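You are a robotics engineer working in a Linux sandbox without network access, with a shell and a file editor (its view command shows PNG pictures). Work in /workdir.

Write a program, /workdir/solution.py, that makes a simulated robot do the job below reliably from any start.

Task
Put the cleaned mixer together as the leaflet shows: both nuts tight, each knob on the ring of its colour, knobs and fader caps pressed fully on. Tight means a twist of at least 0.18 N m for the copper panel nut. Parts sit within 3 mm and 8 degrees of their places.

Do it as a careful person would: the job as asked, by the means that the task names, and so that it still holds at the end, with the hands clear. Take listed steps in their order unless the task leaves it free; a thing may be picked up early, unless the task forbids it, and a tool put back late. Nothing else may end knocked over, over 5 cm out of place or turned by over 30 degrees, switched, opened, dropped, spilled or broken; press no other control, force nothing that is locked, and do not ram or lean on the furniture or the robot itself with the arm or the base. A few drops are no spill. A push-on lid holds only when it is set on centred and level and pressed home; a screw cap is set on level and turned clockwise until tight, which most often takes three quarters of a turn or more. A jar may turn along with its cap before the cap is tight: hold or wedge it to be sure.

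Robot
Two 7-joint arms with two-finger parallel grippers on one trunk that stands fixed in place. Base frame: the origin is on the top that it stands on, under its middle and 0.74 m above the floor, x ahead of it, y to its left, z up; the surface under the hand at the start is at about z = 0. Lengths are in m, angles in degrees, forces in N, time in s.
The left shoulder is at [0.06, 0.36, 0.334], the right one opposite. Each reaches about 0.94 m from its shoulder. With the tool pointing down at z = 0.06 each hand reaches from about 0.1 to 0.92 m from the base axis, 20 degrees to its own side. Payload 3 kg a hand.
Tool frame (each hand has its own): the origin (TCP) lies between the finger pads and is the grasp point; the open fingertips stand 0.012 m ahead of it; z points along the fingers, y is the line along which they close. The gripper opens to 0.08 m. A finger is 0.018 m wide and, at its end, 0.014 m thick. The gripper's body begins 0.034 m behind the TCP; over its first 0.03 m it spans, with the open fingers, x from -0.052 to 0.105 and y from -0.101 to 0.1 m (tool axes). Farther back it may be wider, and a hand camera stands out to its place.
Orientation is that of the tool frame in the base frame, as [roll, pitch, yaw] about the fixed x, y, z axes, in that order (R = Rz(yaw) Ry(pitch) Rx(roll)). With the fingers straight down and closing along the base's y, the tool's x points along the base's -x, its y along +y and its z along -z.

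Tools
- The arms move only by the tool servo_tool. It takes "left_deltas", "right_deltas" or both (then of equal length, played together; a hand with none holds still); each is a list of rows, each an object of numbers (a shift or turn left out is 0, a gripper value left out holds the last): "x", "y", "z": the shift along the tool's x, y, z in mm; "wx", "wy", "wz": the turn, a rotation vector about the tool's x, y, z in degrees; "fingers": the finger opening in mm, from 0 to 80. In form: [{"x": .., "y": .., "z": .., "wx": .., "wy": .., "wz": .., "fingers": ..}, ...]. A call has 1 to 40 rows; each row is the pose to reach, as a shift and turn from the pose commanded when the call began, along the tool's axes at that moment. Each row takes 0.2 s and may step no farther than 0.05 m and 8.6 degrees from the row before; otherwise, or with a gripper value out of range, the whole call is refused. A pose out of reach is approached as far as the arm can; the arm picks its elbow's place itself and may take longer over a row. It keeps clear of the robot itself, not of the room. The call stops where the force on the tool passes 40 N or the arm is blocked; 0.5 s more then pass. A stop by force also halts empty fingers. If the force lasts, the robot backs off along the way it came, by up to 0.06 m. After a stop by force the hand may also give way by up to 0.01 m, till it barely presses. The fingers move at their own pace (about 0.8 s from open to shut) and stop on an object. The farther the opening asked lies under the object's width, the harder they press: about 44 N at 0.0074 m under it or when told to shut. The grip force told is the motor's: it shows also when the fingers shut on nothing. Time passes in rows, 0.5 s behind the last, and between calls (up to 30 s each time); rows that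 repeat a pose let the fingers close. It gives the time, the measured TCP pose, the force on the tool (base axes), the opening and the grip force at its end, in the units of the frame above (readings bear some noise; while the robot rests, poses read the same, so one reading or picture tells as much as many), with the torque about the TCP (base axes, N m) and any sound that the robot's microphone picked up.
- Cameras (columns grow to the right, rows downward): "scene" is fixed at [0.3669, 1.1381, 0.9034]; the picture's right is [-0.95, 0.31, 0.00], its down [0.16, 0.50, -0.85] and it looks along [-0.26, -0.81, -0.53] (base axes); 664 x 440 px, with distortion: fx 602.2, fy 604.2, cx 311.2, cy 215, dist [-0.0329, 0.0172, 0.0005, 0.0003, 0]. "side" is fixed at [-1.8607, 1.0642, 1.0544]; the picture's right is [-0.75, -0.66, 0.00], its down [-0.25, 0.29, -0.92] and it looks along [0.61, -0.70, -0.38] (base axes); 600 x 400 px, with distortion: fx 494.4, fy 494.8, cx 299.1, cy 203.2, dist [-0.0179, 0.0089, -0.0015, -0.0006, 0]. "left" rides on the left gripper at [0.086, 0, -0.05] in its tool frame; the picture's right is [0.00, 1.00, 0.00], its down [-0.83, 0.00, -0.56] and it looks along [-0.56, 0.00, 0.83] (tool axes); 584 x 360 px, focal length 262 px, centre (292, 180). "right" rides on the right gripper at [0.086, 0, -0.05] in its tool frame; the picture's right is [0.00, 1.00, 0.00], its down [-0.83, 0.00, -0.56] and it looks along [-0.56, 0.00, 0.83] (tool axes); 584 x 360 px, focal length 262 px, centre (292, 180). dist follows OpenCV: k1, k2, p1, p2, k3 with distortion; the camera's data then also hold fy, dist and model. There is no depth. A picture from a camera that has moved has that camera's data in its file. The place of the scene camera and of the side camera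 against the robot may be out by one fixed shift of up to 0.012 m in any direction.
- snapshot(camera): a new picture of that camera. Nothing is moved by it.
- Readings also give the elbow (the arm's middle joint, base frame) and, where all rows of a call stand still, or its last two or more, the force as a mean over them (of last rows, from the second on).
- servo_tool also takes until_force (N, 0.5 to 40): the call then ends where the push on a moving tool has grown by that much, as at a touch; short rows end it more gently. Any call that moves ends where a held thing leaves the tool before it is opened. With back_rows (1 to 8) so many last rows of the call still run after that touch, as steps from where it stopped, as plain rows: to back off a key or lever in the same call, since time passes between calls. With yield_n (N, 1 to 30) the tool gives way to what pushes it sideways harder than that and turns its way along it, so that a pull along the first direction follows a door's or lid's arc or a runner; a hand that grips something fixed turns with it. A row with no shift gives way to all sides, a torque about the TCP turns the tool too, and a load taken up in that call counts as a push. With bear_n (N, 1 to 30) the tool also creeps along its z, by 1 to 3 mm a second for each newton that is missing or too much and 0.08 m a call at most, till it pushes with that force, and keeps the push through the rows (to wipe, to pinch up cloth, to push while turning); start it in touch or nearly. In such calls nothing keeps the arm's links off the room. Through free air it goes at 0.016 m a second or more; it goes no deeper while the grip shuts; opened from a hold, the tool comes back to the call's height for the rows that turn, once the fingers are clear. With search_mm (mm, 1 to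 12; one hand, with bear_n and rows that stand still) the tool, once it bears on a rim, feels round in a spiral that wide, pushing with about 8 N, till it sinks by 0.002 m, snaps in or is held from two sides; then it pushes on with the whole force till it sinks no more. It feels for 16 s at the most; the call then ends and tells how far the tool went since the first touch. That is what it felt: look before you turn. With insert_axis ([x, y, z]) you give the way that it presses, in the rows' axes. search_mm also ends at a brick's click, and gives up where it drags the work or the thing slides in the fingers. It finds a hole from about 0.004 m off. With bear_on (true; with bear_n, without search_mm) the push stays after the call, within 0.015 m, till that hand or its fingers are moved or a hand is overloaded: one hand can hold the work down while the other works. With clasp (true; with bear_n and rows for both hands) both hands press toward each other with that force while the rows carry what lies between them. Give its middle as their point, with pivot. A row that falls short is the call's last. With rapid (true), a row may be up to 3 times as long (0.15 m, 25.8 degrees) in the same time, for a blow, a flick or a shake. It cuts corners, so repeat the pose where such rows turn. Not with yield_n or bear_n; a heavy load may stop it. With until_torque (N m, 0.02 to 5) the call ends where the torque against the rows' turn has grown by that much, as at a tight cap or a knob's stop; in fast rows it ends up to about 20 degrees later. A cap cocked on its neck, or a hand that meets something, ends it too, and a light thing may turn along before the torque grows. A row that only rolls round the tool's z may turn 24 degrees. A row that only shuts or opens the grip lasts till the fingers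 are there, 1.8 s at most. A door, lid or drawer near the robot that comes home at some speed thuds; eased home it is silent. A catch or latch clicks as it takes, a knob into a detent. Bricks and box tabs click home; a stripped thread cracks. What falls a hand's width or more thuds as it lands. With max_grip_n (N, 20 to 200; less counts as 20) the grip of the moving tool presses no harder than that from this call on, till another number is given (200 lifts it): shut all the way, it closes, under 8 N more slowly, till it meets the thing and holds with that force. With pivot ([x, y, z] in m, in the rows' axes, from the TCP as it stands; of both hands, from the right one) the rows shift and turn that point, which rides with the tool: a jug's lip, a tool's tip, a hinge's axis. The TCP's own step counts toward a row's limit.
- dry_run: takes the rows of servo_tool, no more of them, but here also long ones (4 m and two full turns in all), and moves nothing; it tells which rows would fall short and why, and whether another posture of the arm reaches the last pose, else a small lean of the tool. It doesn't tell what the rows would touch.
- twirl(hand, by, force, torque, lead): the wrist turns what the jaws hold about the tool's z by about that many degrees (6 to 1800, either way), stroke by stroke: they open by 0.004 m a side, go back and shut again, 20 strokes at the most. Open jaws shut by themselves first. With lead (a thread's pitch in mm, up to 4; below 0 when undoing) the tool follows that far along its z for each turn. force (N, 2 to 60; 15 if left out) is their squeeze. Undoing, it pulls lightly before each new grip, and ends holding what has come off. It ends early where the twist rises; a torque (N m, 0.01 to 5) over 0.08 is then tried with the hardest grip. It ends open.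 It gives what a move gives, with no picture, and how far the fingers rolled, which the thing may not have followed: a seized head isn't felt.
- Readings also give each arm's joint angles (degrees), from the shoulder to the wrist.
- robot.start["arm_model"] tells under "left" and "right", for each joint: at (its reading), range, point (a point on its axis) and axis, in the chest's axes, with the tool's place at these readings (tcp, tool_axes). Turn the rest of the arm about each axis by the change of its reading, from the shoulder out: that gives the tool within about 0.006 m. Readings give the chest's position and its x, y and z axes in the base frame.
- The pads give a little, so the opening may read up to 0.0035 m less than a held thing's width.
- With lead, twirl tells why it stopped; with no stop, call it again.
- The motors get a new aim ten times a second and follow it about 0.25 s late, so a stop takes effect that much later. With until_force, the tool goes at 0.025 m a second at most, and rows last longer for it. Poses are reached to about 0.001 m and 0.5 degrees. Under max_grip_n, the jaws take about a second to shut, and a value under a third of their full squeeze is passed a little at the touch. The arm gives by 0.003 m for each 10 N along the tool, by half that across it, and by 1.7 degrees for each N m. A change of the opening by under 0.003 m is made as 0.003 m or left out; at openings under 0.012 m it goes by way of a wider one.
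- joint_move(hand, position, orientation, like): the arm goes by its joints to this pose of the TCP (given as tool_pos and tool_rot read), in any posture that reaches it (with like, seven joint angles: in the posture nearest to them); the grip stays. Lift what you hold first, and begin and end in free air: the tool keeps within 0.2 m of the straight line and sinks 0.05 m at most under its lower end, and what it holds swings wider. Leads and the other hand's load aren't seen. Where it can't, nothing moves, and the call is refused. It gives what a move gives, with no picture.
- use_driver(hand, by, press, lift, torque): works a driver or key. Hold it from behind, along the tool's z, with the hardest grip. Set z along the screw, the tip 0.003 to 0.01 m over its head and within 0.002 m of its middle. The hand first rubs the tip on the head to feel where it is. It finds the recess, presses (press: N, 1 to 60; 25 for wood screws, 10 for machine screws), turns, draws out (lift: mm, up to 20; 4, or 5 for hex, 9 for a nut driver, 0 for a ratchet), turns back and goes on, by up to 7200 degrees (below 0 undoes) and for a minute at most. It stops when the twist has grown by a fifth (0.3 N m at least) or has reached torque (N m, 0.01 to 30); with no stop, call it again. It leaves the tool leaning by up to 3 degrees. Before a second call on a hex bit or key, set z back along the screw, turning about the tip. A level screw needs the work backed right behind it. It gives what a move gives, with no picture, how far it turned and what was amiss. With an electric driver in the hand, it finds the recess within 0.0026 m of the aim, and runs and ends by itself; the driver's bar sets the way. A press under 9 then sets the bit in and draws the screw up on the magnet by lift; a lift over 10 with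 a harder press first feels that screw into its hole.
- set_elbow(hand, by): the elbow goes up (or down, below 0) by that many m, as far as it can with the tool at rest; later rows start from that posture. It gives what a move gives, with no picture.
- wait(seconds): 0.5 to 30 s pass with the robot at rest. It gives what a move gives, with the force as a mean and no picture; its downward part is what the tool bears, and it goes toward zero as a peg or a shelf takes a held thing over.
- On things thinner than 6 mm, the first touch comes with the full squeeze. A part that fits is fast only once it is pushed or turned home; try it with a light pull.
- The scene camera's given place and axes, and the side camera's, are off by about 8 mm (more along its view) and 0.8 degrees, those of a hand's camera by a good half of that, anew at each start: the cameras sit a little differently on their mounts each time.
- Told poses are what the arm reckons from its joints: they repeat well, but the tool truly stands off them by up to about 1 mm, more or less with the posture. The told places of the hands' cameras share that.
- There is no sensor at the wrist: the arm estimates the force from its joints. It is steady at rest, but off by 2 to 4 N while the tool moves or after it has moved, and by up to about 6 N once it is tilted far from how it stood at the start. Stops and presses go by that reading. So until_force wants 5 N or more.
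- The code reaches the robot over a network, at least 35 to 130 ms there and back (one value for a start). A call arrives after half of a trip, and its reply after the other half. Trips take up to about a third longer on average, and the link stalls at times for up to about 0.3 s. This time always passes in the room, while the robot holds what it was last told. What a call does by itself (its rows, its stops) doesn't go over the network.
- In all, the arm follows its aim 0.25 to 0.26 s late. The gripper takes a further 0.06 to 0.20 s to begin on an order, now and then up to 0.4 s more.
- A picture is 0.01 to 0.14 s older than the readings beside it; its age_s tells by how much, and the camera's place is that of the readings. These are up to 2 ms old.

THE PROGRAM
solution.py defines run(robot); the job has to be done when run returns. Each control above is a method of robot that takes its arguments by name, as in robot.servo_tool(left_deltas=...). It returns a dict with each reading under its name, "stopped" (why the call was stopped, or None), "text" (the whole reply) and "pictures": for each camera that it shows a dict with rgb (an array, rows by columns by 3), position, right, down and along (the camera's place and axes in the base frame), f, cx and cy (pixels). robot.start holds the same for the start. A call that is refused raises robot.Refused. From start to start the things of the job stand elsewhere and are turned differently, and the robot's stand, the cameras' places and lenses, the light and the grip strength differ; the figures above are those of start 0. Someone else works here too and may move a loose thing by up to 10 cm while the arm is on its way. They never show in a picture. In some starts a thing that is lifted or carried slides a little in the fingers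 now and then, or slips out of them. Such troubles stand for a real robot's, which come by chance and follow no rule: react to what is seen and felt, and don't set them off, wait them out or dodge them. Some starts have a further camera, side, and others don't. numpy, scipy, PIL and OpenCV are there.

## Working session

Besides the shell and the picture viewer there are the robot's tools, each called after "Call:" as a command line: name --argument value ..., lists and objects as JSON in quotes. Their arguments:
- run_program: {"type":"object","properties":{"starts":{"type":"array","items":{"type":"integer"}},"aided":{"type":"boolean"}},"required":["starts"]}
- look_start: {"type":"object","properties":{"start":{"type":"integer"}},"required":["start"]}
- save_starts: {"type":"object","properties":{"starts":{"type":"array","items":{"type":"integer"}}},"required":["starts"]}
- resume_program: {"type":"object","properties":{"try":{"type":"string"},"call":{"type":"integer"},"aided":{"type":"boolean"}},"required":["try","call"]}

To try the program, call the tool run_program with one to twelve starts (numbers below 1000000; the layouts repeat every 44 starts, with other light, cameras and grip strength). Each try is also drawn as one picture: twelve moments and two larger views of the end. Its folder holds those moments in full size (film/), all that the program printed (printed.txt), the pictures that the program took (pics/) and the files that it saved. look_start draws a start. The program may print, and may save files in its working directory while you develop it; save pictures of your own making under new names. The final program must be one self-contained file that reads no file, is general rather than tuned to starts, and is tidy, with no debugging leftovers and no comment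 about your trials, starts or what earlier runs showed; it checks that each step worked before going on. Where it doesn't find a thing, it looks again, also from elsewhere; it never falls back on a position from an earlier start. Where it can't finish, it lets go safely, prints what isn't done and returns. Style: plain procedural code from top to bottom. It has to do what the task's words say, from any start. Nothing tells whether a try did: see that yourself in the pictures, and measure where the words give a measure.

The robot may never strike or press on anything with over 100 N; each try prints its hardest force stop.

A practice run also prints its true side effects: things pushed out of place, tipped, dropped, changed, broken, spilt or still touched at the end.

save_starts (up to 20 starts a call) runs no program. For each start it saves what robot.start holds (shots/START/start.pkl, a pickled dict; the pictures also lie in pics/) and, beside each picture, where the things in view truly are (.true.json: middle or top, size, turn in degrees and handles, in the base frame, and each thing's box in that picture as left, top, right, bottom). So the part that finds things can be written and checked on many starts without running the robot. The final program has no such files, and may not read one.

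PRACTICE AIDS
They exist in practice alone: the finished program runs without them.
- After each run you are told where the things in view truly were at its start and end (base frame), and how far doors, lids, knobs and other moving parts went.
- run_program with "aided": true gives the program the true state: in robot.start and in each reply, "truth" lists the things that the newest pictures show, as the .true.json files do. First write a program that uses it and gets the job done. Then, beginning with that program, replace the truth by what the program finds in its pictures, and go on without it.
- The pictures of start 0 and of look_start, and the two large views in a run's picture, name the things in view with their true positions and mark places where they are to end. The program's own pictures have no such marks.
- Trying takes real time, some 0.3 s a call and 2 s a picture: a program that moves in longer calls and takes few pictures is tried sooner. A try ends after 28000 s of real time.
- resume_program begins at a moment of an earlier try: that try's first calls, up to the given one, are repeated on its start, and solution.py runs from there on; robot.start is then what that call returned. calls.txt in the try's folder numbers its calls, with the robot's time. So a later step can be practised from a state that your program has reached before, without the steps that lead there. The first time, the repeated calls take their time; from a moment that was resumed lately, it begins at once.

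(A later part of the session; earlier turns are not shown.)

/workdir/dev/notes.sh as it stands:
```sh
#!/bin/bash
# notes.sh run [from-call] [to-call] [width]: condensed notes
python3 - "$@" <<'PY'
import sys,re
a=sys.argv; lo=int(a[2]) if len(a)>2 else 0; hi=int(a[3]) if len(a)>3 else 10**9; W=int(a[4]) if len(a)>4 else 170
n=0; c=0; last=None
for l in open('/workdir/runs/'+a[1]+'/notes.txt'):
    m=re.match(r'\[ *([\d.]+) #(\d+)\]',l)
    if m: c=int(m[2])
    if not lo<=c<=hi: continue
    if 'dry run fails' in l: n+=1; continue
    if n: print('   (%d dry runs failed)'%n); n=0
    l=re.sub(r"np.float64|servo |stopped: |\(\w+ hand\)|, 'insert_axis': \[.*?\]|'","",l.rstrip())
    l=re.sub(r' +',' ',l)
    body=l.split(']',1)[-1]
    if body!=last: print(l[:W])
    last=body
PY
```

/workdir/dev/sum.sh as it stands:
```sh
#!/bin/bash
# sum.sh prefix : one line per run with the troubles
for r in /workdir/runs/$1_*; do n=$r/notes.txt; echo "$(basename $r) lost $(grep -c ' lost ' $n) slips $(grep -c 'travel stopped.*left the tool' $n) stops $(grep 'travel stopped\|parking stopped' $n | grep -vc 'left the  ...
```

Call:
run_program --starts '[66,68,70,71,72,73,88,90,102,106,111,113]'

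```text
start 66: the program ran to its end; ended at 1171 s after 525 calls; force stops 0; side effects: none; picture: runs/041_start66/film.png
truly, at the start (base frame, m): channel card middle [0.42, -0.17, 0.031], turned -90.0 degrees; channel card middle [0.42, -0.245, 0.031], turned 90.0 degrees; channel card middle [0.429, -0.382, 0.031], turned 165.0 degrees; mixer panel middle [0.41, 0.26, 0.04], turned -90.0 degrees; copper panel nut middle [0.27, 0.259, 0.019], turned -50.0 degrees; copper panel nut middle [0.225, 0.078, 0.019], turned 66.0 degrees; blue knob middle [0.189, 0.139, 0.008], turned -92.0 degrees; white knob middle [0.168, -0.041, 0.009], turned -86.0 degrees; fader cap middle [0.214, -0.007, 0.02], turned 7.0 degrees; blue knob middle [0.261, 0.002, 0.021], turned -58.0 degrees; white knob middle [0.179, -0.134, 0.009], turned -92.0 degrees; fader cap middle [0.196, 0.012, 0.007], turned 83.0 degrees; blue knob middle [0.279, 0.082, 0.021], turned -67.0 degrees; white knob middle [0.225, -0.162, 0.021], turned -155.0 degrees; fader cap middle [0.242, -0.332, 0.02], turned 19.0 degrees; mixer leaflet middle [0.637, 0.016, 0.133], turned -90.0 degrees
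truly, at the end (base frame, m): channel card middle [0.416, 0.056, 0.049], turned -91.0 degrees; channel card middle [0.416, 0.0, 0.049], turned -91.0 degrees; channel card middle [0.414, -0.055, 0.049], turned -90.0 degrees; mixer panel middle [0.415, 0.001, 0.068], turned -91.0 degrees; copper panel nut middle [0.481, -0.091, 0.062], turned -102.0 degrees; copper panel nut middle [0.482, 0.091, 0.062], turned 92.0 degrees; blue knob middle [0.454, 0.055, 0.065], turned -68.0 degrees; white knob middle [0.417, -0.055, 0.065], turned -116.0 degrees; fader cap middle [0.374, -0.055, 0.064], turned 89.0 degrees; blue knob middle [0.452, -0.055, 0.065], turned -60.0 degrees; white knob middle [0.419, 0.055, 0.065], turned -63.0 degrees; fader cap middle [0.376, 0.056, 0.064], turned -91.0 degrees; blue knob middle [0.454, 0.0, 0.065], turned -100.0 degrees; white knob middle [0.419, 0.0, 0.065], turned -66.0 degrees; fader cap middle [0.376, 0.001, 0.064], turned 89.0 degrees; work shorts middle [0.228, -0.82, 0.003], its own corners (two of the hem, then the upper outer ends) [[-0.01, -0.503, 0.006], [-0.01, -1.137, 0.006], [0.47, -1.018, 0.007], [0.469, -0.625, 0.011]], the middle of its top edge [0.47, -0.82, 0.002], 100% lying open
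The mixer is put together.

start 68: the program ran to its end; ended at 1393 s after 594 calls; force stops 0; side effects: none; picture: runs/041_start68/film.png
truly, at the start (base frame, m): channel card middle [0.42, -0.27, 0.031], turned -90.0 degrees; channel card middle [0.373, -0.338, 0.031], turned 86.0 degrees; channel card middle [0.409, -0.451, 0.031], turned 151.0 degrees; mixer panel middle [0.41, 0.16, 0.04], turned -90.0 degrees; copper panel nut middle [0.285, 0.043, 0.019], turned -144.0 degrees; copper panel nut middle [0.26, 0.25, 0.019], turned 92.0 degrees; blue knob middle [0.177, -0.139, 0.009], turned 107.0 degrees; white knob middle [0.27, 0.196, 0.021], turned -36.0 degrees; fader cap middle [0.232, -0.468, 0.02], turned -57.0 degrees; blue knob middle [0.24, 0.025, 0.021], turned -16.0 degrees; white knob middle [0.173, -0.19, 0.009], turned 101.0 degrees; fader cap middle [0.191, -0.279, 0.007], turned 65.0 degrees; blue knob middle [0.169, 0.115, 0.009], turned -103.0 degrees; white knob middle [0.242, -0.19, 0.021], turned -95.0 degrees; fader cap middle [0.24, -0.381, 0.02], turned -29.0 degrees; mixer leaflet middle [0.635, -0.081, 0.133], turned -90.0 degrees
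truly, at the end (base frame, m): channel card middle [0.415, -0.044, 0.049], turned -90.0 degrees; channel card middle [0.415, -0.101, 0.049], turned -90.0 degrees; channel card middle [0.415, -0.155, 0.049], turned -90.0 degrees; mixer panel middle [0.415, -0.1, 0.068], turned -90.0 degrees; copper panel nut middle [0.481, -0.191, 0.062], turned 155.0 degrees; copper panel nut middle [0.482, -0.009, 0.062], turned 125.0 degrees; blue knob middle [0.453, -0.044, 0.065], turned -149.0 degrees; white knob middle [0.418, -0.155, 0.065], turned -121.0 degrees; fader cap middle [0.375, -0.155, 0.064], turned 90.0 degrees; blue knob middle [0.453, -0.154, 0.065], turned -20.0 degrees; white knob middle [0.418, -0.044, 0.065], turned -168.0 degrees; fader cap middle [0.375, -0.044, 0.064], turned -91.0 degrees; blue knob middle [0.453, -0.101, 0.065], turned -149.0 degrees; white knob middle [0.418, -0.101, 0.065], turned -22.0 degrees; fader cap middle [0.375, -0.101, 0.064], turned 89.0 degrees; work shorts middle [0.228, -0.92, 0.003], its own corners (two of the hem, then the upper outer ends) [[-0.01, -0.603, 0.006], [-0.009, -1.237, 0.006], [0.47, -1.118, 0.007], [0.469, -0.725, 0.011]], the middle of its top edge [0.47, -0.92, 0.002], 100% lying open
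The mixer is put together.

start 70: the program ran to its end; ended at 1168 s after 548 calls; force stops 0; side effects: none; picture: runs/041_start70/film.png
truly, at the start (base frame, m): channel card middle [0.398, -0.202, 0.031], turned -104.0 degrees; channel card middle [0.429, -0.387, 0.031], turned -94.0 degrees; channel card middle [0.42, -0.32, 0.031], turned -90.0 degrees; mixer panel middle [0.41, 0.26, 0.04], turned -90.0 degrees; copper panel nut middle [0.241, 0.129, 0.019], turned 15.0 degrees; copper panel nut middle [0.223, 0.319, 0.019], turned 51.0 degrees; blue knob middle [0.23, -0.116, 0.021], turned -62.0 degrees; white knob middle [0.268, 0.217, 0.021], turned 89.0 degrees; fader cap middle [0.273, 0.039, 0.02], turned 56.0 degrees; blue knob middle [0.245, -0.071, 0.021], turned 121.0 degrees; white knob middle [0.276, 0.294, 0.021], turned 108.0 degrees; fader cap middle [0.194, -0.209, 0.011], turned 84.0 degrees; blue knob middle [0.302, 0.233, 0.021], turned 175.0 degrees; white knob middle [0.308, -0.08, 0.021], turned 100.0 degrees; fader cap middle [0.166, -0.106, 0.008], turned -96.0 degrees; mixer leaflet middle [0.646, 0.046, 0.133], turned -90.0 degrees
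truly, at the end (base frame, m): channel card middle [0.418, 0.054, 0.049], turned -91.0 degrees; channel card middle [0.417, -0.055, 0.049], turned -91.0 degrees; channel card middle [0.418, 0.0, 0.049], turned -91.0 degrees; mixer panel middle [0.418, -0.001, 0.068], turned -90.0 degrees; copper panel nut middle [0.482, -0.092, 0.062], turned -52.0 degrees; copper panel nut middle [0.484, 0.09, 0.062], turned -81.0 degrees; blue knob middle [0.456, 0.0, 0.065], turned 27.0 degrees; white knob middle [0.421, 0.0, 0.065], turned 59.0 degrees; fader cap middle [0.377, -0.055, 0.064], turned 90.0 degrees; blue knob middle [0.455, -0.056, 0.065], turned 137.0 degrees; white knob middle [0.421, 0.054, 0.065], turned 78.0 degrees; fader cap middle [0.378, 0.055, 0.064], turned 90.0 degrees; blue knob middle [0.456, 0.054, 0.065], turned 99.0 degrees; white knob middle [0.42, -0.056, 0.065], turned 100.0 degrees; fader cap middle [0.378, 0.001, 0.064], turned -90.0 degrees; door lever middle [0.664, 0.761, 0.281], turned to -0.0 degrees (shut 0.0, open 40.0)
truly, parts that move: door lever turns from 0 (shut) to 40 (open) degrees: -0 at the start, -0 to -0 on the way, -0 at the end
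The mixer is put together.

start 71: the program ran to its end; ended at 1252 s after 572 calls; force stops 0; side effects: none; picture: runs/041_start71/film.png
truly, at the start (base frame, m): channel card middle [0.42, -0.17, 0.031], turned -90.0 degrees; channel card middle [0.385, -0.267, 0.031], turned 113.0 degrees; channel card middle [0.356, -0.394, 0.031], turned 108.0 degrees; mixer panel middle [0.41, 0.26, 0.04], turned -90.0 degrees; copper panel nut middle [0.259, 0.316, 0.019], turned -33.0 degrees; copper panel nut middle [0.289, -0.042, 0.019], turned 58.0 degrees; blue knob middle [0.175, 0.085, 0.009], turned 120.0 degrees; white knob middle [0.237, 0.089, 0.021], turned 57.0 degrees; fader cap middle [0.231, -0.121, 0.02], turned -116.0 degrees; blue knob middle [0.197, 0.232, 0.009], turned 42.0 degrees; white knob middle [0.229, -0.261, 0.021], turned -155.0 degrees; fader cap middle [0.176, -0.155, 0.008], turned 29.0 degrees; blue knob middle [0.185, -0.24, 0.009], turned -97.0 degrees; white knob middle [0.183, 0.011, 0.008], turned 87.0 degrees; fader cap middle [0.224, -0.153, 0.02], turned 91.0 degrees; mixer leaflet middle [0.636, 0.048, 0.133], turned -90.0 degrees
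truly, at the end (base frame, m): channel card middle [0.417, 0.054, 0.049], turned -91.0 degrees; channel card middle [0.416, -0.001, 0.049], turned -91.0 degrees; channel card middle [0.415, -0.055, 0.049], turned -91.0 degrees; mixer panel middle [0.416, 0.0, 0.068], turned -91.0 degrees; copper panel nut middle [0.483, 0.09, 0.061], turned -41.0 degrees; copper panel nut middle [0.481, -0.092, 0.062], turned 49.0 degrees; blue knob middle [0.453, -0.056, 0.065], turned 118.0 degrees; white knob middle [0.418, -0.055, 0.065], turned -32.0 degrees; fader cap middle [0.375, -0.055, 0.064], turned -91.0 degrees; blue knob middle [0.454, -0.002, 0.065], turned 40.0 degrees; white knob middle [0.419, -0.001, 0.065], turned -36.0 degrees; fader cap middle [0.377, 0.055, 0.064], turned 89.0 degrees; blue knob middle [0.455, 0.054, 0.065], turned 52.0 degrees; white knob middle [0.42, 0.054, 0.065], turned 159.0 degrees; fader cap middle [0.376, 0.0, 0.064], turned -91.0 degrees; work shorts middle [0.228, -0.82, 0.003], its own corners (two of the hem, then the upper outer ends) [[-0.01, -0.503, 0.006], [-0.01, -1.137, 0.006], [0.47, -1.018, 0.007], [0.469, -0.625, 0.011]], the middle of its top edge [0.47, -0.82, 0.002], 100% lying open
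The mixer is put together.

start 72: the program ran to its end; ended at 1003 s after 472 calls; force stops 0; side effects: none; picture: runs/041_start72/film.png
truly, at the start (base frame, m): channel card middle [0.42, -0.17, 0.031], turned -90.0 degrees; channel card middle [0.42, -0.245, 0.031], turned 90.0 degrees; channel card middle [0.414, -0.392, 0.031], turned -147.0 degrees; mixer panel middle [0.41, 0.26, 0.04], turned -90.0 degrees; copper panel nut middle [0.27, 0.278, 0.019], turned -5.0 degrees; copper panel nut middle [0.197, 0.127, 0.007], turned 176.0 degrees; blue knob middle [0.23, 0.025, 0.021], turned 96.0 degrees; white knob middle [0.29, 0.056, 0.021], turned -119.0 degrees; fader cap middle [0.274, -0.376, 0.02], turned 112.0 degrees; blue knob middle [0.231, -0.009, 0.021], turned -30.0 degrees; white knob middle [0.18, -0.062, 0.009], turned -20.0 degrees; fader cap middle [0.306, -0.218, 0.02], turned 98.0 degrees; blue knob middle [0.217, -0.294, 0.021], turned -98.0 degrees; white knob middle [0.221, -0.227, 0.021], turned 121.0 degrees; fader cap middle [0.27, -0.175, 0.02], turned -175.0 degrees; mixer leaflet middle [0.639, 0.017, 0.133], turned -89.0 degrees
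truly, at the end (base frame, m): channel card middle [0.417, 0.054, 0.049], turned -90.0 degrees; channel card middle [0.416, -0.001, 0.049], turned -90.0 degrees; channel card middle [0.417, -0.056, 0.049], turned -90.0 degrees; mixer panel middle [0.417, -0.001, 0.068], turned -90.0 degrees; copper panel nut middle [0.482, 0.09, 0.062], turned 26.0 degrees; copper panel nut middle [0.482, -0.092, 0.062], turned -169.0 degrees; blue knob middle [0.454, -0.001, 0.065], turned 67.0 degrees; white knob middle [0.42, -0.056, 0.065], turned -105.0 degrees; fader cap middle [0.377, 0.054, 0.064], turned 90.0 degrees; blue knob middle [0.455, -0.056, 0.065], turned -75.0 degrees; white knob middle [0.419, -0.001, 0.065], turned 15.0 degrees; fader cap middle [0.377, -0.056, 0.064], turned 90.0 degrees; blue knob middle [0.455, 0.054, 0.065], turned 36.0 degrees; white knob middle [0.42, 0.054, 0.065], turned 120.0 degrees; fader cap middle [0.376, -0.001, 0.064], turned -90.0 degrees; work shorts middle [0.228, -0.82, 0.003], its own corners (two of the hem, then the upper outer ends) [[-0.01, -0.503, 0.006], [-0.01, -1.137, 0.006], [0.47, -1.018, 0.007], [0.469, -0.625, 0.011]], the middle of its top edge [0.47, -0.82, 0.002], 100% lying open
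The mixer is put together.

start 73: the program ran to its end; ended at 1120 s after 508 calls; force stops 1, the hardest at 40 N; side effects: none; picture: runs/041_start73/film.png
truly, at the start (base frame, m): channel card middle [0.42, -0.17, 0.031], turned -90.0 degrees; channel card middle [0.42, -0.245, 0.031], turned 90.0 degrees; channel card middle [0.452, -0.34, 0.031], turned 59.0 degrees; mixer panel middle [0.41, 0.26, 0.04], turned -90.0 degrees; copper panel nut middle [0.268, 0.317, 0.019], turned 118.0 degrees; copper panel nut middle [0.26, 0.033, 0.019], turned -138.0 degrees; blue knob middle [0.172, -0.219, 0.009], turned 152.0 degrees; white knob middle [0.168, 0.159, 0.009], turned -35.0 degrees; fader cap middle [0.245, -0.307, 0.02], turned 83.0 degrees; blue knob middle [0.189, 0.287, 0.009], turned -31.0 degrees; white knob middle [0.278, 0.194, 0.021], turned -8.0 degrees; fader cap middle [0.19, -0.072, 0.008], turned -82.0 degrees; blue knob middle [0.281, -0.078, 0.021], turned 28.0 degrees; white knob middle [0.187, -0.006, 0.009], turned -29.0 degrees; fader cap middle [0.265, -0.037, 0.02], turned -115.0 degrees; mixer leaflet middle [0.633, 0.002, 0.133], turned -90.0 degrees
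truly, at the end (base frame, m): channel card middle [0.417, 0.057, 0.049], turned -90.0 degrees; channel card middle [0.417, 0.001, 0.049], turned -90.0 degrees; channel card middle [0.416, -0.053, 0.049], turned -90.0 degrees; mixer panel middle [0.416, 0.002, 0.068], turned -90.0 degrees; copper panel nut middle [0.482, -0.09, 0.062], turned 117.0 degrees; copper panel nut middle [0.482, 0.092, 0.062], turned -108.0 degrees; blue knob middle [0.455, 0.001, 0.065], turned -105.0 degrees; white knob middle [0.42, 0.001, 0.065], turned -65.0 degrees; fader cap middle [0.377, 0.057, 0.064], turned -90.0 degrees; blue knob middle [0.455, 0.057, 0.065], turned 157.0 degrees; white knob middle [0.419, -0.053, 0.065], turned -24.0 degrees; fader cap middle [0.377, 0.001, 0.064], turned 90.0 degrees; blue knob middle [0.454, -0.053, 0.065], turned 41.0 degrees; white knob middle [0.42, 0.057, 0.065], turned -44.0 degrees; fader cap middle [0.376, -0.053, 0.064], turned -90.0 degrees; work shorts middle [0.228, -0.82, 0.003], its own corners (two of the hem, then the upper outer ends) [[-0.01, -0.503, 0.006], [-0.01, -1.137, 0.006], [0.47, -1.018, 0.007], [0.469, -0.625, 0.011]], the middle of its top edge [0.47, -0.82, 0.002], 100% lying open
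The mixer is put together.

start 88: the program ran to its end; ended at 1106 s after 508 calls; force stops 0; side effects: none; picture: runs/041_start88/film.png
truly, at the start (base frame, m): channel card middle [0.371, -0.255, 0.031], turned 10.0 degrees; channel card middle [0.478, -0.341, 0.031], turned -8.0 degrees; channel card middle [0.316, -0.436, 0.031], turned -68.0 degrees; mixer panel middle [0.41, 0.21, 0.04], turned -90.0 degrees; copper panel nut middle [0.247, 0.242, 0.019], turned 68.0 degrees; copper panel nut middle [0.25, -0.089, 0.019], turned 50.0 degrees; blue knob middle [0.171, -0.195, 0.009], turned -130.0 degrees; white knob middle [0.199, -0.088, 0.009], turned 128.0 degrees; fader cap middle [0.292, -0.28, 0.02], turned 32.0 degrees; blue knob middle [0.236, -0.219, 0.021], turned 121.0 degrees; white knob middle [0.183, -0.265, 0.009], turned -79.0 degrees; fader cap middle [0.239, -0.321, 0.02], turned 111.0 degrees; blue knob middle [0.173, 0.114, 0.009], turned 98.0 degrees; fader cap middle [0.231, 0.0, 0.02], turned 61.0 degrees; mixer leaflet middle [0.636, -0.026, 0.133], turned -90.0 degrees; mixer case middle [0.415, -0.05, 0.037], turned -90.0 degrees
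truly, at the end (base frame, m): channel card middle [0.417, 0.004, 0.049], turned -92.0 degrees; channel card middle [0.416, -0.051, 0.049], turned -92.0 degrees; channel card middle [0.414, -0.106, 0.049], turned -92.0 degrees; mixer panel middle [0.416, -0.051, 0.068], turned -92.0 degrees; copper panel nut middle [0.484, 0.039, 0.061], turned 100.0 degrees; copper panel nut middle [0.479, -0.143, 0.062], turned 7.0 degrees; blue knob middle [0.455, 0.003, 0.065], turned -39.0 degrees; white knob middle [0.417, -0.106, 0.065], turned 126.0 degrees; fader cap middle [0.376, -0.05, 0.064], turned 89.0 degrees; blue knob middle [0.454, -0.052, 0.065], turned -156.0 degrees; white knob middle [0.419, -0.051, 0.065], turned 67.0 degrees; fader cap middle [0.378, 0.005, 0.064], turned -91.0 degrees; blue knob middle [0.452, -0.107, 0.065], turned 81.0 degrees; white knob middle [0.42, 0.004, 0.065], turned 23.0 degrees; fader cap middle [0.374, -0.105, 0.064], turned 88.0 degrees; work shorts middle [0.228, -0.87, 0.003], its own corners (two of the hem, then the upper outer ends) [[-0.01, -0.553, 0.006], [-0.009, -1.187, 0.006], [0.47, -1.068, 0.007], [0.469, -0.675, 0.011]], the middle of its top edge [0.47, -0.87, 0.002], 100% lying open
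The mixer is put together.

start 90: the program ran to its end; ended at 1257 s after 568 calls; force stops 0; side effects: none; picture: runs/041_start90/film.png
truly, at the start (base frame, m): channel card middle [0.42, -0.17, 0.031], turned -90.0 degrees; channel card middle [0.352, -0.249, 0.031], turned 89.0 degrees; channel card middle [0.402, -0.408, 0.03], turned -175.0 degrees; mixer panel middle [0.41, 0.26, 0.04], turned -90.0 degrees; copper panel nut middle [0.289, 0.346, 0.019], turned -126.0 degrees; copper panel nut middle [0.168, 0.165, 0.007], turned -6.0 degrees; blue knob middle [0.293, -0.391, 0.021], turned 22.0 degrees; white knob middle [0.298, 0.178, 0.021], turned -14.0 degrees; fader cap middle [0.252, -0.341, 0.02], turned -111.0 degrees; blue knob middle [0.219, 0.231, 0.021], turned -47.0 degrees; white knob middle [0.244, -0.206, 0.021], turned -147.0 degrees; fader cap middle [0.182, -0.33, 0.007], turned 103.0 degrees; blue knob middle [0.176, 0.075, 0.009], turned -163.0 degrees; white knob middle [0.197, 0.019, 0.009], turned -85.0 degrees; fader cap middle [0.193, -0.116, 0.011], turned 82.0 degrees; mixer case middle [0.415, 0.0, 0.037], turned -90.0 degrees
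truly, at the end (base frame, m): channel card middle [0.417, 0.054, 0.049], turned -90.0 degrees; channel card middle [0.417, -0.001, 0.049], turned -91.0 degrees; channel card middle [0.415, -0.056, 0.049], turned -91.0 degrees; mixer panel middle [0.416, -0.001, 0.068], turned -91.0 degrees; copper panel nut middle [0.481, -0.092, 0.062], turned -169.0 degrees; copper panel nut middle [0.483, 0.09, 0.061], turned -77.0 degrees; blue knob middle [0.455, -0.002, 0.065], turned 112.0 degrees; white knob middle [0.418, -0.056, 0.065], turned -25.0 degrees; fader cap middle [0.375, -0.056, 0.064], turned 89.0 degrees; blue knob middle [0.455, 0.054, 0.065], turned -153.0 degrees; white knob middle [0.42, -0.001, 0.065], turned -61.0 degrees; fader cap middle [0.377, 0.054, 0.064], turned 89.0 degrees; blue knob middle [0.453, -0.057, 0.065], turned -163.0 degrees; white knob middle [0.42, 0.054, 0.065], turned -84.0 degrees; fader cap middle [0.377, -0.001, 0.064], turned -91.0 degrees; door lever middle [0.664, 0.761, 0.281], turned to -0.0 degrees (shut 0.0, open 40.0)
truly, parts that move: door lever turns from 0 (shut) to 40 (open) degrees: -0 at the start, -0 to -0 on the way, -0 at the end
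The mixer is put together.

start 102: the program ran to its end; ended at 1151 s after 556 calls; force stops 1, the hardest at 40 N; side effects: none; picture: runs/041_start102/film.png
truly, at the start (base frame, m): channel card middle [0.42, -0.17, 0.031], turned -90.0 degrees; channel card middle [0.37, -0.236, 0.031], turned -88.0 degrees; channel card middle [0.394, -0.37, 0.031], turned 39.0 degrees; mixer panel middle [0.41, 0.26, 0.04], turned -90.0 degrees; copper panel nut middle [0.215, 0.281, 0.019], turned -55.0 degrees; copper panel nut middle [0.189, 0.141, 0.007], turned -166.0 degrees; blue knob middle [0.169, -0.265, 0.009], turned 37.0 degrees; white knob middle [0.298, 0.163, 0.021], turned -23.0 degrees; fader cap middle [0.253, -0.359, 0.02], turned 126.0 degrees; blue knob middle [0.239, 0.168, 0.021], turned 13.0 degrees; white knob middle [0.186, -0.01, 0.009], turned 26.0 degrees; fader cap middle [0.18, -0.208, 0.008], turned -42.0 degrees; blue knob middle [0.251, 0.115, 0.021], turned -19.0 degrees; white knob middle [0.185, -0.06, 0.009], turned -35.0 degrees; fader cap middle [0.249, -0.147, 0.02], turned 163.0 degrees; mixer leaflet middle [0.639, -0.028, 0.133], turned -91.0 degrees
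truly, at the end (base frame, m): channel card middle [0.417, 0.056, 0.049], turned -90.0 degrees; channel card middle [0.417, 0.001, 0.049], turned -90.0 degrees; channel card middle [0.416, -0.055, 0.049], turned -91.0 degrees; mixer panel middle [0.416, 0.001, 0.068], turned -90.0 degrees; copper panel nut middle [0.483, 0.091, 0.062], turned -168.0 degrees; copper panel nut middle [0.482, -0.091, 0.062], turned -154.0 degrees; blue knob middle [0.455, 0.056, 0.065], turned 23.0 degrees; white knob middle [0.42, 0.056, 0.065], turned -113.0 degrees; fader cap middle [0.377, 0.056, 0.064], turned -90.0 degrees; blue knob middle [0.455, 0.001, 0.065], turned -23.0 degrees; white knob middle [0.419, -0.055, 0.065], turned 38.0 degrees; fader cap middle [0.377, 0.001, 0.064], turned 90.0 degrees; blue knob middle [0.454, -0.055, 0.065], turned -23.0 degrees; white knob middle [0.42, 0.001, 0.065], turned -19.0 degrees; fader cap middle [0.376, -0.054, 0.064], turned -90.0 degrees; door lever middle [0.664, 0.761, 0.281], turned to -0.0 degrees (shut 0.0, open 40.0)
truly, parts that move: door lever turns from 0 (shut) to 40 (open) degrees: -0 at the start, -0 to -0 on the way, -0 at the end
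The mixer is put together.

start 106: the program ran to its end; ended at 214 s after 87 calls; force stops 0; side effects: none; picture: runs/041_start106/film.png
truly, at the start (base frame, m): channel card middle [0.37, -0.22, 0.031], turned -90.0 degrees; channel card middle [0.303, -0.341, 0.031], turned 94.0 degrees; channel card middle [0.34, -0.421, 0.031], turned 79.0 degrees; mixer panel middle [0.36, 0.21, 0.04], turned -90.0 degrees; copper panel nut middle [0.194, 0.012, 0.019], turned -112.0 degrees; copper panel nut middle [0.162, 0.064, 0.019], turned -144.0 degrees; blue knob middle [0.234, -0.214, 0.021], turned -88.0 degrees; white knob middle [0.131, -0.017, 0.009], turned -180.0 degrees; fader cap middle [0.192, -0.339, 0.02], turned 69.0 degrees; blue knob middle [0.169, -0.167, 0.021], turned 128.0 degrees; white knob middle [0.212, 0.098, 0.021], turned -162.0 degrees; fader cap middle [0.195, -0.281, 0.02], turned 79.0 degrees; blue knob middle [0.137, 0.154, 0.009], turned -153.0 degrees; white knob middle [0.163, -0.085, 0.021], turned 54.0 degrees; fader cap middle [0.211, -0.054, 0.02], turned -40.0 degrees; mixer leaflet middle [0.588, -0.07, 0.133], turned -91.0 degrees
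truly, at the end (base frame, m): channel card middle [0.37, -0.22, 0.031], turned -90.0 degrees; channel card middle [0.303, -0.341, 0.031], turned 94.0 degrees; channel card middle [0.34, -0.421, 0.031], turned 79.0 degrees; mixer panel middle [0.36, 0.21, 0.04], turned -90.0 degrees; copper panel nut middle [0.194, 0.012, 0.019], turned -112.0 degrees; copper panel nut middle [0.162, 0.064, 0.019], turned -144.0 degrees; blue knob middle [0.234, -0.214, 0.021], turned -88.0 degrees; white knob middle [0.131, -0.017, 0.009], turned -180.0 degrees; fader cap middle [0.192, -0.339, 0.02], turned 69.0 degrees; blue knob middle [0.169, -0.167, 0.021], turned 128.0 degrees; white knob middle [0.212, 0.098, 0.021], turned -162.0 degrees; fader cap middle [0.195, -0.281, 0.02], turned 79.0 degrees; blue knob middle [0.137, 0.154, 0.009], turned -153.0 degrees; white knob middle [0.163, -0.085, 0.021], turned 54.0 degrees; fader cap middle [0.211, -0.054, 0.02], turned -40.0 degrees; work shorts middle [0.178, -0.87, 0.003], its own corners (two of the hem, then the upper outer ends) [[-0.06, -0.553, 0.006], [-0.06, -1.187, 0.006], [0.42, -1.068, 0.007], [0.419, -0.675, 0.011]], the middle of its top edge [0.42, -0.87, 0.002], 100% lying open
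Not done: the case and the panel were not found, so nothing is fitted

start 111: the program ran to its end; ended at 1269 s after 573 calls; force stops 0; side effects: none; picture: runs/041_start111/film.png
truly, at the start (base frame, m): channel card middle [0.37, -0.17, 0.031], turned -90.0 degrees; channel card middle [0.257, -0.249, 0.031], turned 80.0 degrees; channel card middle [0.444, -0.27, 0.031], turned -55.0 degrees; mixer panel middle [0.36, 0.26, 0.04], turned -90.0 degrees; copper panel nut middle [0.193, 0.127, 0.019], turned 96.0 degrees; copper panel nut middle [0.145, 0.28, 0.012], turned 89.0 degrees; blue knob middle [0.14, 0.101, 0.008], turned 102.0 degrees; white knob middle [0.172, 0.027, 0.021], turned 30.0 degrees; fader cap middle [0.123, -0.178, 0.008], turned 25.0 degrees; blue knob middle [0.238, 0.111, 0.021], turned -46.0 degrees; white knob middle [0.149, -0.236, 0.009], turned -25.0 degrees; fader cap middle [0.166, -0.184, 0.02], turned -154.0 degrees; blue knob middle [0.141, 0.14, 0.009], turned 63.0 degrees; white knob middle [0.217, -0.083, 0.021], turned 6.0 degrees; fader cap middle [0.128, -0.096, 0.008], turned -149.0 degrees; mixer leaflet middle [0.593, 0.098, 0.133], turned -88.0 degrees
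truly, at the end (base frame, m): channel card middle [0.366, 0.054, 0.049], turned -90.0 degrees; channel card middle [0.364, -0.056, 0.049], turned -90.0 degrees; channel card middle [0.365, -0.001, 0.049], turned -91.0 degrees; mixer panel middle [0.365, -0.001, 0.068], turned -90.0 degrees; copper panel nut middle [0.431, -0.091, 0.062], turned 46.0 degrees; copper panel nut middle [0.432, 0.091, 0.062], turned 9.0 degrees; blue knob middle [0.404, 0.055, 0.065], turned 66.0 degrees; white knob middle [0.367, -0.056, 0.065], turned 0.0 degrees; fader cap middle [0.326, 0.054, 0.064], turned 89.0 degrees; blue knob middle [0.402, -0.056, 0.065], turned -151.0 degrees; white knob middle [0.369, 0.054, 0.065], turned 143.0 degrees; fader cap middle [0.325, 0.0, 0.064], turned -90.0 degrees; blue knob middle [0.403, -0.001, 0.065], turned 48.0 degrees; white knob middle [0.368, -0.001, 0.065], turned 68.0 degrees; fader cap middle [0.324, -0.056, 0.064], turned -90.0 degrees; work shorts middle [0.178, -0.82, 0.003], its own corners (two of the hem, then the upper outer ends) [[-0.06, -0.503, 0.006], [-0.059, -1.137, 0.006], [0.42, -1.018, 0.007], [0.419, -0.625, 0.011]], the middle of its top edge [0.42, -0.82, 0.002], 100% lying open
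The mixer is put together.

start 113: the program ran to its end; ended at 1250 s after 557 calls; force stops 0; side effects: none; picture: runs/041_start113/film.png
truly, at the start (base frame, m): channel card middle [0.42, -0.17, 0.031], turned -90.0 degrees; channel card middle [0.42, -0.245, 0.031], turned 90.0 degrees; channel card middle [0.425, -0.393, 0.031], turned 155.0 degrees; mixer panel middle [0.41, 0.26, 0.04], turned -90.0 degrees; copper panel nut middle [0.198, 0.205, 0.01], turned 167.0 degrees; copper panel nut middle [0.177, 0.132, 0.007], turned -90.0 degrees; blue knob middle [0.177, 0.046, 0.009], turned 45.0 degrees; white knob middle [0.214, -0.035, 0.021], turned 142.0 degrees; fader cap middle [0.186, 0.091, 0.011], turned 89.0 degrees; blue knob middle [0.258, 0.279, 0.021], turned -168.0 degrees; white knob middle [0.252, 0.352, 0.021], turned -77.0 degrees; fader cap middle [0.283, -0.368, 0.02], turned 110.0 degrees; blue knob middle [0.247, -0.254, 0.021], turned 173.0 degrees; white knob middle [0.189, -0.167, 0.009], turned -35.0 degrees; fader cap middle [0.198, -0.303, 0.008], turned 149.0 degrees; mixer leaflet middle [0.645, 0.014, 0.133], turned -90.0 degrees
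truly, at the end (base frame, m): channel card middle [0.419, 0.055, 0.049], turned -91.0 degrees; channel card middle [0.417, -0.001, 0.049], turned -91.0 degrees; channel card middle [0.416, -0.056, 0.049], turned -91.0 degrees; mixer panel middle [0.417, -0.001, 0.068], turned -92.0 degrees; copper panel nut middle [0.485, 0.089, 0.062], turned -170.0 degrees; copper panel nut middle [0.481, -0.093, 0.062], turned -111.0 degrees; blue knob middle [0.454, -0.057, 0.065], turned 44.0 degrees; white knob middle [0.419, -0.056, 0.065], turned 124.0 degrees; fader cap middle [0.379, 0.056, 0.064], turned 88.0 degrees; blue knob middle [0.457, 0.054, 0.065], turned 85.0 degrees; white knob middle [0.422, 0.055, 0.065], turned 131.0 degrees; fader cap middle [0.376, -0.056, 0.064], turned -92.0 degrees; blue knob middle [0.455, -0.002, 0.065], turned -83.0 degrees; white knob middle [0.42, -0.001, 0.065], turned 125.0 degrees; fader cap middle [0.377, 0.0, 0.064], turned -92.0 degrees; work shorts middle [0.228, -0.82, 0.003], its own corners (two of the hem, then the upper outer ends) [[-0.01, -0.503, 0.006], [-0.01, -1.137, 0.006], [0.47, -1.018, 0.007], [0.469, -0.625, 0.011]], the middle of its top edge [0.47, -0.82, 0.002], 100% lying open
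The mixer is put together.
```

```bash
cd /workdir && ls runs | tail -15 && dev/notes.sh 041_start106 2>&1 | head -80; dev/sum.sh 041
```

```text
038_start97
039_start97
040_start62
041_start102
041_start106
041_start111
041_start113
041_start66
041_start68
041_start70
041_start71
041_start72
041_start73
041_start88
041_start90
[ 2.7 #4] layout (368.2 -46.5 30.0 | yaw -180.0 tilt 0.0) 0.9050006866455078 (362.1 215.4 31.2 | yaw -0.0 tilt 0.8)
[ 2.7 #4] board (367.4 -44.5 30.0 | yaw 0.1 tilt 0.0) leaflet (495.4 -60.4 0.0 | yaw -1.9 tilt 0.0)
[ 27.1 #15] calibration left [-0.86 -1.95 3.12] [ 0.18 -0.72 -0.23] [(0.08), (0.08), (0.09), (0.09)]
[ 35.6 #19] measured left (364.4 -49.9 30.1 | yaw -0.0 tilt 0.1) (364.7 -49.7 30.2 | yaw 0.1 tilt 0.1) [1. 1.]
[ 44.6 #23] joint_move {hand: left, position: [0.36, 0.62, 0.28]} None pos [359.8 620. 279.8] F [-0.8, 0.4, -0.7] M [0.0, -0.02, 0.14] w 0.08 q [-40.1, -22.7, -0.7, 150.6
[ 213.5 #87] END [the case and the panel were not found, so nothing is fitted] []
041_start102 lost 0 slips 0 stops 0 nograsp 0 setdown 2 dry 0 jm 7 probes 2 tip 0 limit 1 leant 0 tight 7,6, END [] []
041_start106 lost 0 slips 0 stops 0 nograsp 0 setdown 0 dry 0 jm 1 probes 0 tip 0 limit 0 leant 0 tight  END ['the case and the panel were not found, so nothing is fitted'] []
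041_start111 lost 0 slips 0 stops 0 nograsp 0 setdown 5 dry 8 jm 15 probes 0 tip 0 limit 0 leant 0 tight 6,6, END [] []
041_start113 lost 0 slips 0 stops 0 nograsp 0 setdown 4 dry 0 jm 17 probes 0 tip 0 limit 0 leant 0 tight 6,6, END [] []
041_start66 lost 0 slips 0 stops 0 nograsp 0 setdown 4 dry 0 jm 5 probes 2 tip 0 limit 0 leant 0 tight 6,6, END [] []
041_start68 lost 1 slips 1 stops 0 nograsp 0 setdown 7 dry 0 jm 10 probes 0 tip 0 limit 0 leant 0 tight 6,6, END [] []
041_start70 lost 0 slips 0 stops 0 nograsp 0 setdown 2 dry 0 jm 6 probes 8 tip 0 limit 0 leant 0 tight 6,6, END [] []
041_start71 lost 1 slips 1 stops 0 nograsp 0 setdown 3 dry 0 jm 8 probes 0 tip 0 limit 0 leant 0 tight 6,6, END [] []
041_start72 lost 0 slips 0 stops 0 nograsp 0 setdown 0 dry 0 jm 4 probes 0 tip 0 limit 0 leant 0 tight 6,6, END [] []
041_start73 lost 0 slips 0 stops 0 nograsp 0 setdown 1 dry 3 jm 9 probes 4 tip 0 limit 1 leant 0 tight 6,6, END [] []
041_start88 lost 0 slips 0 stops 0 nograsp 0 setdown 3 dry 3 jm 4 probes 0 tip 0 limit 0 leant 0 tight 6,6, END [] []
041_start90 lost 0 slips 0 stops 0 nograsp 0 setdown 4 dry 1 jm 15 probes 1 tip 0 limit 0 leant 0 tight 6,6, END [] []
```

```bash
cd /workdir && cat src/70_find.py
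```

```text
# ------------------------------------------------------------------ finding things

SURE = 0.33         # the agreement from which a small part counts as seen
MEASURED = {}       # per hand: the pose of the case as that hand sees it


def hand_for(xyz):
    return 'left' if xyz[1] > 0 else 'right'


def view_of(robot, hand, target, distance, yaw=0, pitch=25):
    goals = [viewpoint(target, distance, yaw, pitch + more) for more in (0, 8, 16, 24)]
    travel(robot, hand, min(goals, key=lambda T: max(strain(hand, T), 0.8)), fingers=0.08)
    return look(robot, hand)


def note_layout(views):
    """Takes the work board, the leaflet and the panel's strips from the first views; tells whether they show them."""
    rough, score = max((match(view, CASE, BOARD_Z + RAIL_Z)[0] for view in views), key=lambda r: r[1])
    panel = next((T for T in (panel_in(view, PANEL_Z) for view in views) if T is not None), None)
    note('layout', show(rough), score, panel is not None and show(panel))
    if score < 0.55 or panel is None:
        return False
    board = level_at(case_near(views, rough)[0], BOARD_Z + RAIL_Z)
    if MEASURED and gap(board, SCENE['case'])[0] < 0.015:
        board = SCENE['case']
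    SCENE.update(board=board, leaflet=leaflet_in(views, board), rest=level_at(panel, PANEL_Z))
    note('board', show(board), 'leaflet', show(SCENE['leaflet']))
    return True


def find_layout(robot):
    """Finds the case, the leaflet and the panel roughly; gives the views, or None."""
    move(robot, {hand: pose((-0.08, 0, 0.03)) @ tool(hand) for hand in HANDS})
    views = []
    for left, right, pitch in ((0.14, -0.32, 20), (0.33, -0.1, 26), (0.05, -0.45, 14)):
        goals = {hand: viewpoint((0.44, y, 0), 0.37, 0, pitch) for hand, y in zip(HANDS, (left, right))}
        move(robot, goals, fingers=0.08)
        views += [look(robot, hand) for hand in HANDS]
        if note_layout(views):
            SCENE.update(case=SCENE['board'], panel={'kind': 'panel', 'pose': SCENE['rest']})
            return views
    return None


def find_panel(robot, hand):
    """Looks for the panel round where it was last."""
    centre = SCENE['panel']['pose'][:3, 3]
    for distance, yaw, pitch in ((0.28, 0, 28), (0.36, -25, 20), (0.36, 25, 30)):
        view = view_of(robot, hand, centre, distance, yaw, pitch)
        for z in (centre[2], PANEL_Z, BOARD_Z + RIM_Z + 0.01, BOARD_Z + PLATE, 0.04):
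            T = panel_in(view, z)
            if T is not None:
                SCENE['panel']['pose'] = T
                return True
    return False


def calibrate(robot, hand):
    """Finds how the hand's camera sits, by viewing the panel from four sides."""
    for attempt in range(4):
        panel = SCENE['panel']['pose']
        facing = bearing(hand, panel[:3, 3]) + 8 * attempt
        views = []
        for yaw, pitch, aside in ((0, 15, 0.045), (-60, 5, -0.045), (-120, 25, 0.045), (55, 10, -0.045)):
            yaw = facing + SIDE[hand] * yaw
            target = panel[:3, 3] + SIDE[hand] * aside * turn('z', yaw)[:, 1]
            views.append(view_of(robot, hand, target, 0.21, yaw, pitch))
        result = mount_from(views, panel)
        if result:
            MOUNT[hand], SCENE['panel']['pose'] = result
            return True
        find_panel(robot, hand)
    return False


def find_mixer(robot, hand):
    """Looks for the mixer from further off, in case it has been moved."""
    view = view_of(robot, hand, SCENE['case'][:3, 3], 0.3)
    model, height = (PANEL, SEAT_Z['panel']) if is_fitted('panel', (0, 0)) else (CASE, 0)
    T, share = case_near([view], raised(match(view, model, BOARD_Z + RAIL_Z + height)[0][0], -height))
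    note('mixer found', show(T), round(share, 2))
    if share > 0.7:
        note_case(T)


def measure_case(robot, hand):
    """Measures where the open case stands, as exactly as this hand can tell."""
    for height in (0.12, 0.15, 0.1):
        fits = []
        for y in (-0.04, 0.04):
            travel(robot, hand, SCENE['case'] @ downward((0, y, height), 0, 8), fingers=0.08)
            fits.append(case_near([look(robot, hand)], SCENE['case']))
        (A, B), shares = zip(*fits)
        note('measured', hand, show(A), show(B), np.round(shares, 2))
        if min(shares) > (0.5 if SCENE['fitted'] else 0.8) and gap(A, B)[0] < 4 * MM:
            MEASURED[hand] = A @ nudge(six_of(inv(A) @ B) / 2)
            note_case(MEASURED[hand])
            return True
        find_mixer(robot, hand)
    return False


def in_work_area(place):
    """Whether a loose thing may lie there: by the work board, short of the leaflet and clear of the arms' columns."""
    by_board = abs(apply(inv(SCENE['board']), place)[1]) < 0.52 and place[0] > 0.03
    return by_board and apply(inv(SCENE['leaflet']), place)[0] < -0.01 and from_columns(place) > 0.1


def add_cards(view, levels=(BOARD_Z,)):
    """Brings the list of loose cards up to date with what the view shows."""
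    for card in list(SCENE['cards']):
        in_view = visible(view, apply(card['pose'], CARD['edges'][:, :3])).mean() > 0.9
        if in_view and card_near(view, card['pose']) is None:
            forget(card)
    for z in levels:
        for rough, score in match(view, CARD, z + PCB, 5):
            T = card_near(view, rough) if score > 0.35 else None
            known = [thing['pose'] for thing in SCENE['cards'] + SCENE['fitted']]
            if T is not None and in_work_area(T[:3, 3]) and all(gap(T, other)[0] > 0.015 for other in known):
                SCENE['cards'].append({'kind': 'card', 'pose': T})
    note('cards', [show(c['pose']) for c in SCENE['cards']])


def find_cards(robot, near, count=1):
    """Looks for loose cards, first near the place given and then all over the board."""
    board = apply(SCENE['board'], [(0, y, 0) for y in (-0.3, -0.05, -0.5, 0.25)])
    for target, yaw, pitch in [(near, 0, 28)] + [(p, yaw, pitch) for yaw, pitch in ((0, 30), (25, 15)) for p in board]:
        view = view_of(robot, hand_for(target), (*target[:2], BOARD_Z), 0.3, yaw, pitch)
        add_cards(view, (BOARD_Z, BOARD_Z + RIM_Z - 0.01))
        if len(SCENE['cards']) >= count:
            return True
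    return False


def support(part, views):
    """How well the views that show its place bear the part out, the nearer ones counting more."""
    votes = [(agreement(view, part), norm(eye(view)[:3, 3] - part['pose'][:3, 3]) ** -2) for view in views]
    votes = [vote for vote in votes if vote[0] is not None]
    return np.average([v for v, _ in votes], weights=[w for _, w in votes]) if votes else None


def add_parts(views, z=0.015, sought=None):
    """Brings the list of small loose parts up to date with what the views show on a level.
    A part that was taken for something else may turn out to be of the kind sought."""
    kinds = {kind for kind, place in SMALL_STEPS if not is_fitted(kind, place) and (z < 0.02 or kind == sought)}
    for part in list(SCENE['loose']):
        if support(part, views) is not None and support(part, views) < 0.1:
            forget(part)
    heights, options = relief(without=SCENE['loose']), []
    sighted = [(*spot, kind, view) for view in views for kind in sorted(kinds) for spot in spots(view, kind, z)]
    for _, place, kind, view in sorted(sighted, key=lambda spot: -spot[0]):
        level = ground(heights, place) + 0.009
        place = on_level(view, project(view, place), level)
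        taken = (loose(kind) if kind == sought else SCENE['loose']) + [p for p in options if p['kind'] == kind]
        known = any(norm((p['pose'][:3, 3] - place)[:2]) < 0.014 for p in taken)
        if known or abs(level - z) > 0.016 or not in_work_area(place):
            continue
        part = {'kind': kind, 'pose': pose(place), 'views': views}
        if (support(part, views) or 0) > -0.25:
            fit_part(part, views, heights)
            part['sure'] = support(part, views) or 0
            options.append(part)
    for part in sorted(options, key=lambda p: -p['sure']):
        rivals = [p for p in SCENE['loose'] if gap(part['pose'], p['pose'])[0] < 0.014]
        haunted = any(gap(part['pose'], ghost)[0] < 0.012 for ghost in SCENE['ghosts'])
        prevails = all(part['kind'] == sought != p['kind'] and p['sure'] < part['sure'] + 0.1 for p in rivals)
        if part['sure'] > (0.6 if haunted else SURE) and prevails:
            for rival in rivals:
                forget(rival)
            SCENE['loose'].append(part)
            note('  found', part['kind'], show(part['pose']), round(part['sure'], 2))
        elif part['sure'] > 0.2: note('  rejected', part['kind'], show(part['pose']), round(part['sure'], 2))


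def survey(robot, sought=None, yaw=0, pitch=30, x=0.24):
    """Looks over the strip in front of the mixer."""
    views = []
    for hand, ys in (('left', (0.3, 0.08)), ('right', (-0.14, -0.36))):
        views += [view_of(robot, hand, (x, y, 0), 0.3, SIDE[hand] * yaw, pitch) for y in ys]
    add_parts(views, sought=sought)


def look_round(robot, kind, place):
    """Looks for small parts round a place, and for one of the kind on the panel too."""
    hand, target = hand_for(place), (np.clip(place[0], 0.22, 0.46), np.clip(place[1], -0.48, 0.48), 0.02)
    views = [view_of(robot, hand, target, 0.27, yaw, pitch) for yaw, pitch in ((-15, 32), (15, 18))]
    for z in (0.015, SCENE['panel']['pose'][2, 3] + 0.009):
        add_parts(views, z, kind)


def find_part(robot, kind, near):
    """Searches for a small part of the kind, further and further afield."""
    beside = apply(SCENE['board'], [(0, y, 0) for y in (0, -0.25, 0.25, -0.48)])
    for search, arguments in [(look_round, [near]), (survey, [20, 24, 0.22])] + [(look_round, [p]) for p in beside]:
        search(robot, kind, *arguments)
        if loose(kind):
            return True
    return False


def part_near(view, part):
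    """A small part's pose from a close view, or None if it isn't there. If it was missed like this before
    and then plainly seen again from further off, that pose holds."""
    before = part['pose']
    part['views'] = [view] + (part['views'] if (agreement(view, part) or 0) > 0.1 else [])
    fit_part(part, part['views'], relief(without=SCENE['loose']))
    sure = agreement(view, part) or 0
    options = []
    if part['kind'] == 'nut' and abs(part['pose'][2, 2]) > 0.99:
        options = NUT_FACES.items()
    elif part['kind'] != 'cap' and part['pose'][2, 2] > 0.99:
        options = [(0, MARK[part['kind']])]
    best = 0.7
    for angle, face in options:
        T, share = fit([view], face, pose(part['pose'][:3, 3]), (3, 3, 0.1, 0.1, 0.1, 0.1), (5, 3, 2))
        note('  face', angle, round(share, 2), (T - part['pose'])[:2, 3] / MM, 'tilt was %.0f' % tilt_of(part['pose']))
        if share > best:
            part['pose'], sure, best = pose(T[:3, 3], turn('x', angle)), 1, share
    note('  agreement', round(sure, 2))
    if sure < (0.15 if part['sure'] > 0.45 else SURE):
        part['pose'] = before
        return before if part.get('seen again') and part['sure'] > 0.5 else None
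    part['sure'] = max(part['sure'], sure)
    return part['pose']


def inspect(robot, hand, thing):
    """Has a close look at a thing and corrects its pose; tells whether it is there."""
    view = look(robot, hand)
    if thing['kind'] == 'panel':
        T, share = fit([view], PANEL, thing['pose'], FREE)
        T = T if share > 0.75 else None
    else:
        T = card_near(view, thing['pose']) if thing['kind'] == 'card' else part_near(view, thing)
    note('inspect', thing['kind'], T is not None and show(T), check(thing['kind'], T if T is not None else thing['pose']))
    if T is not None:
        thing['pose'] = T
    return T is not None
```

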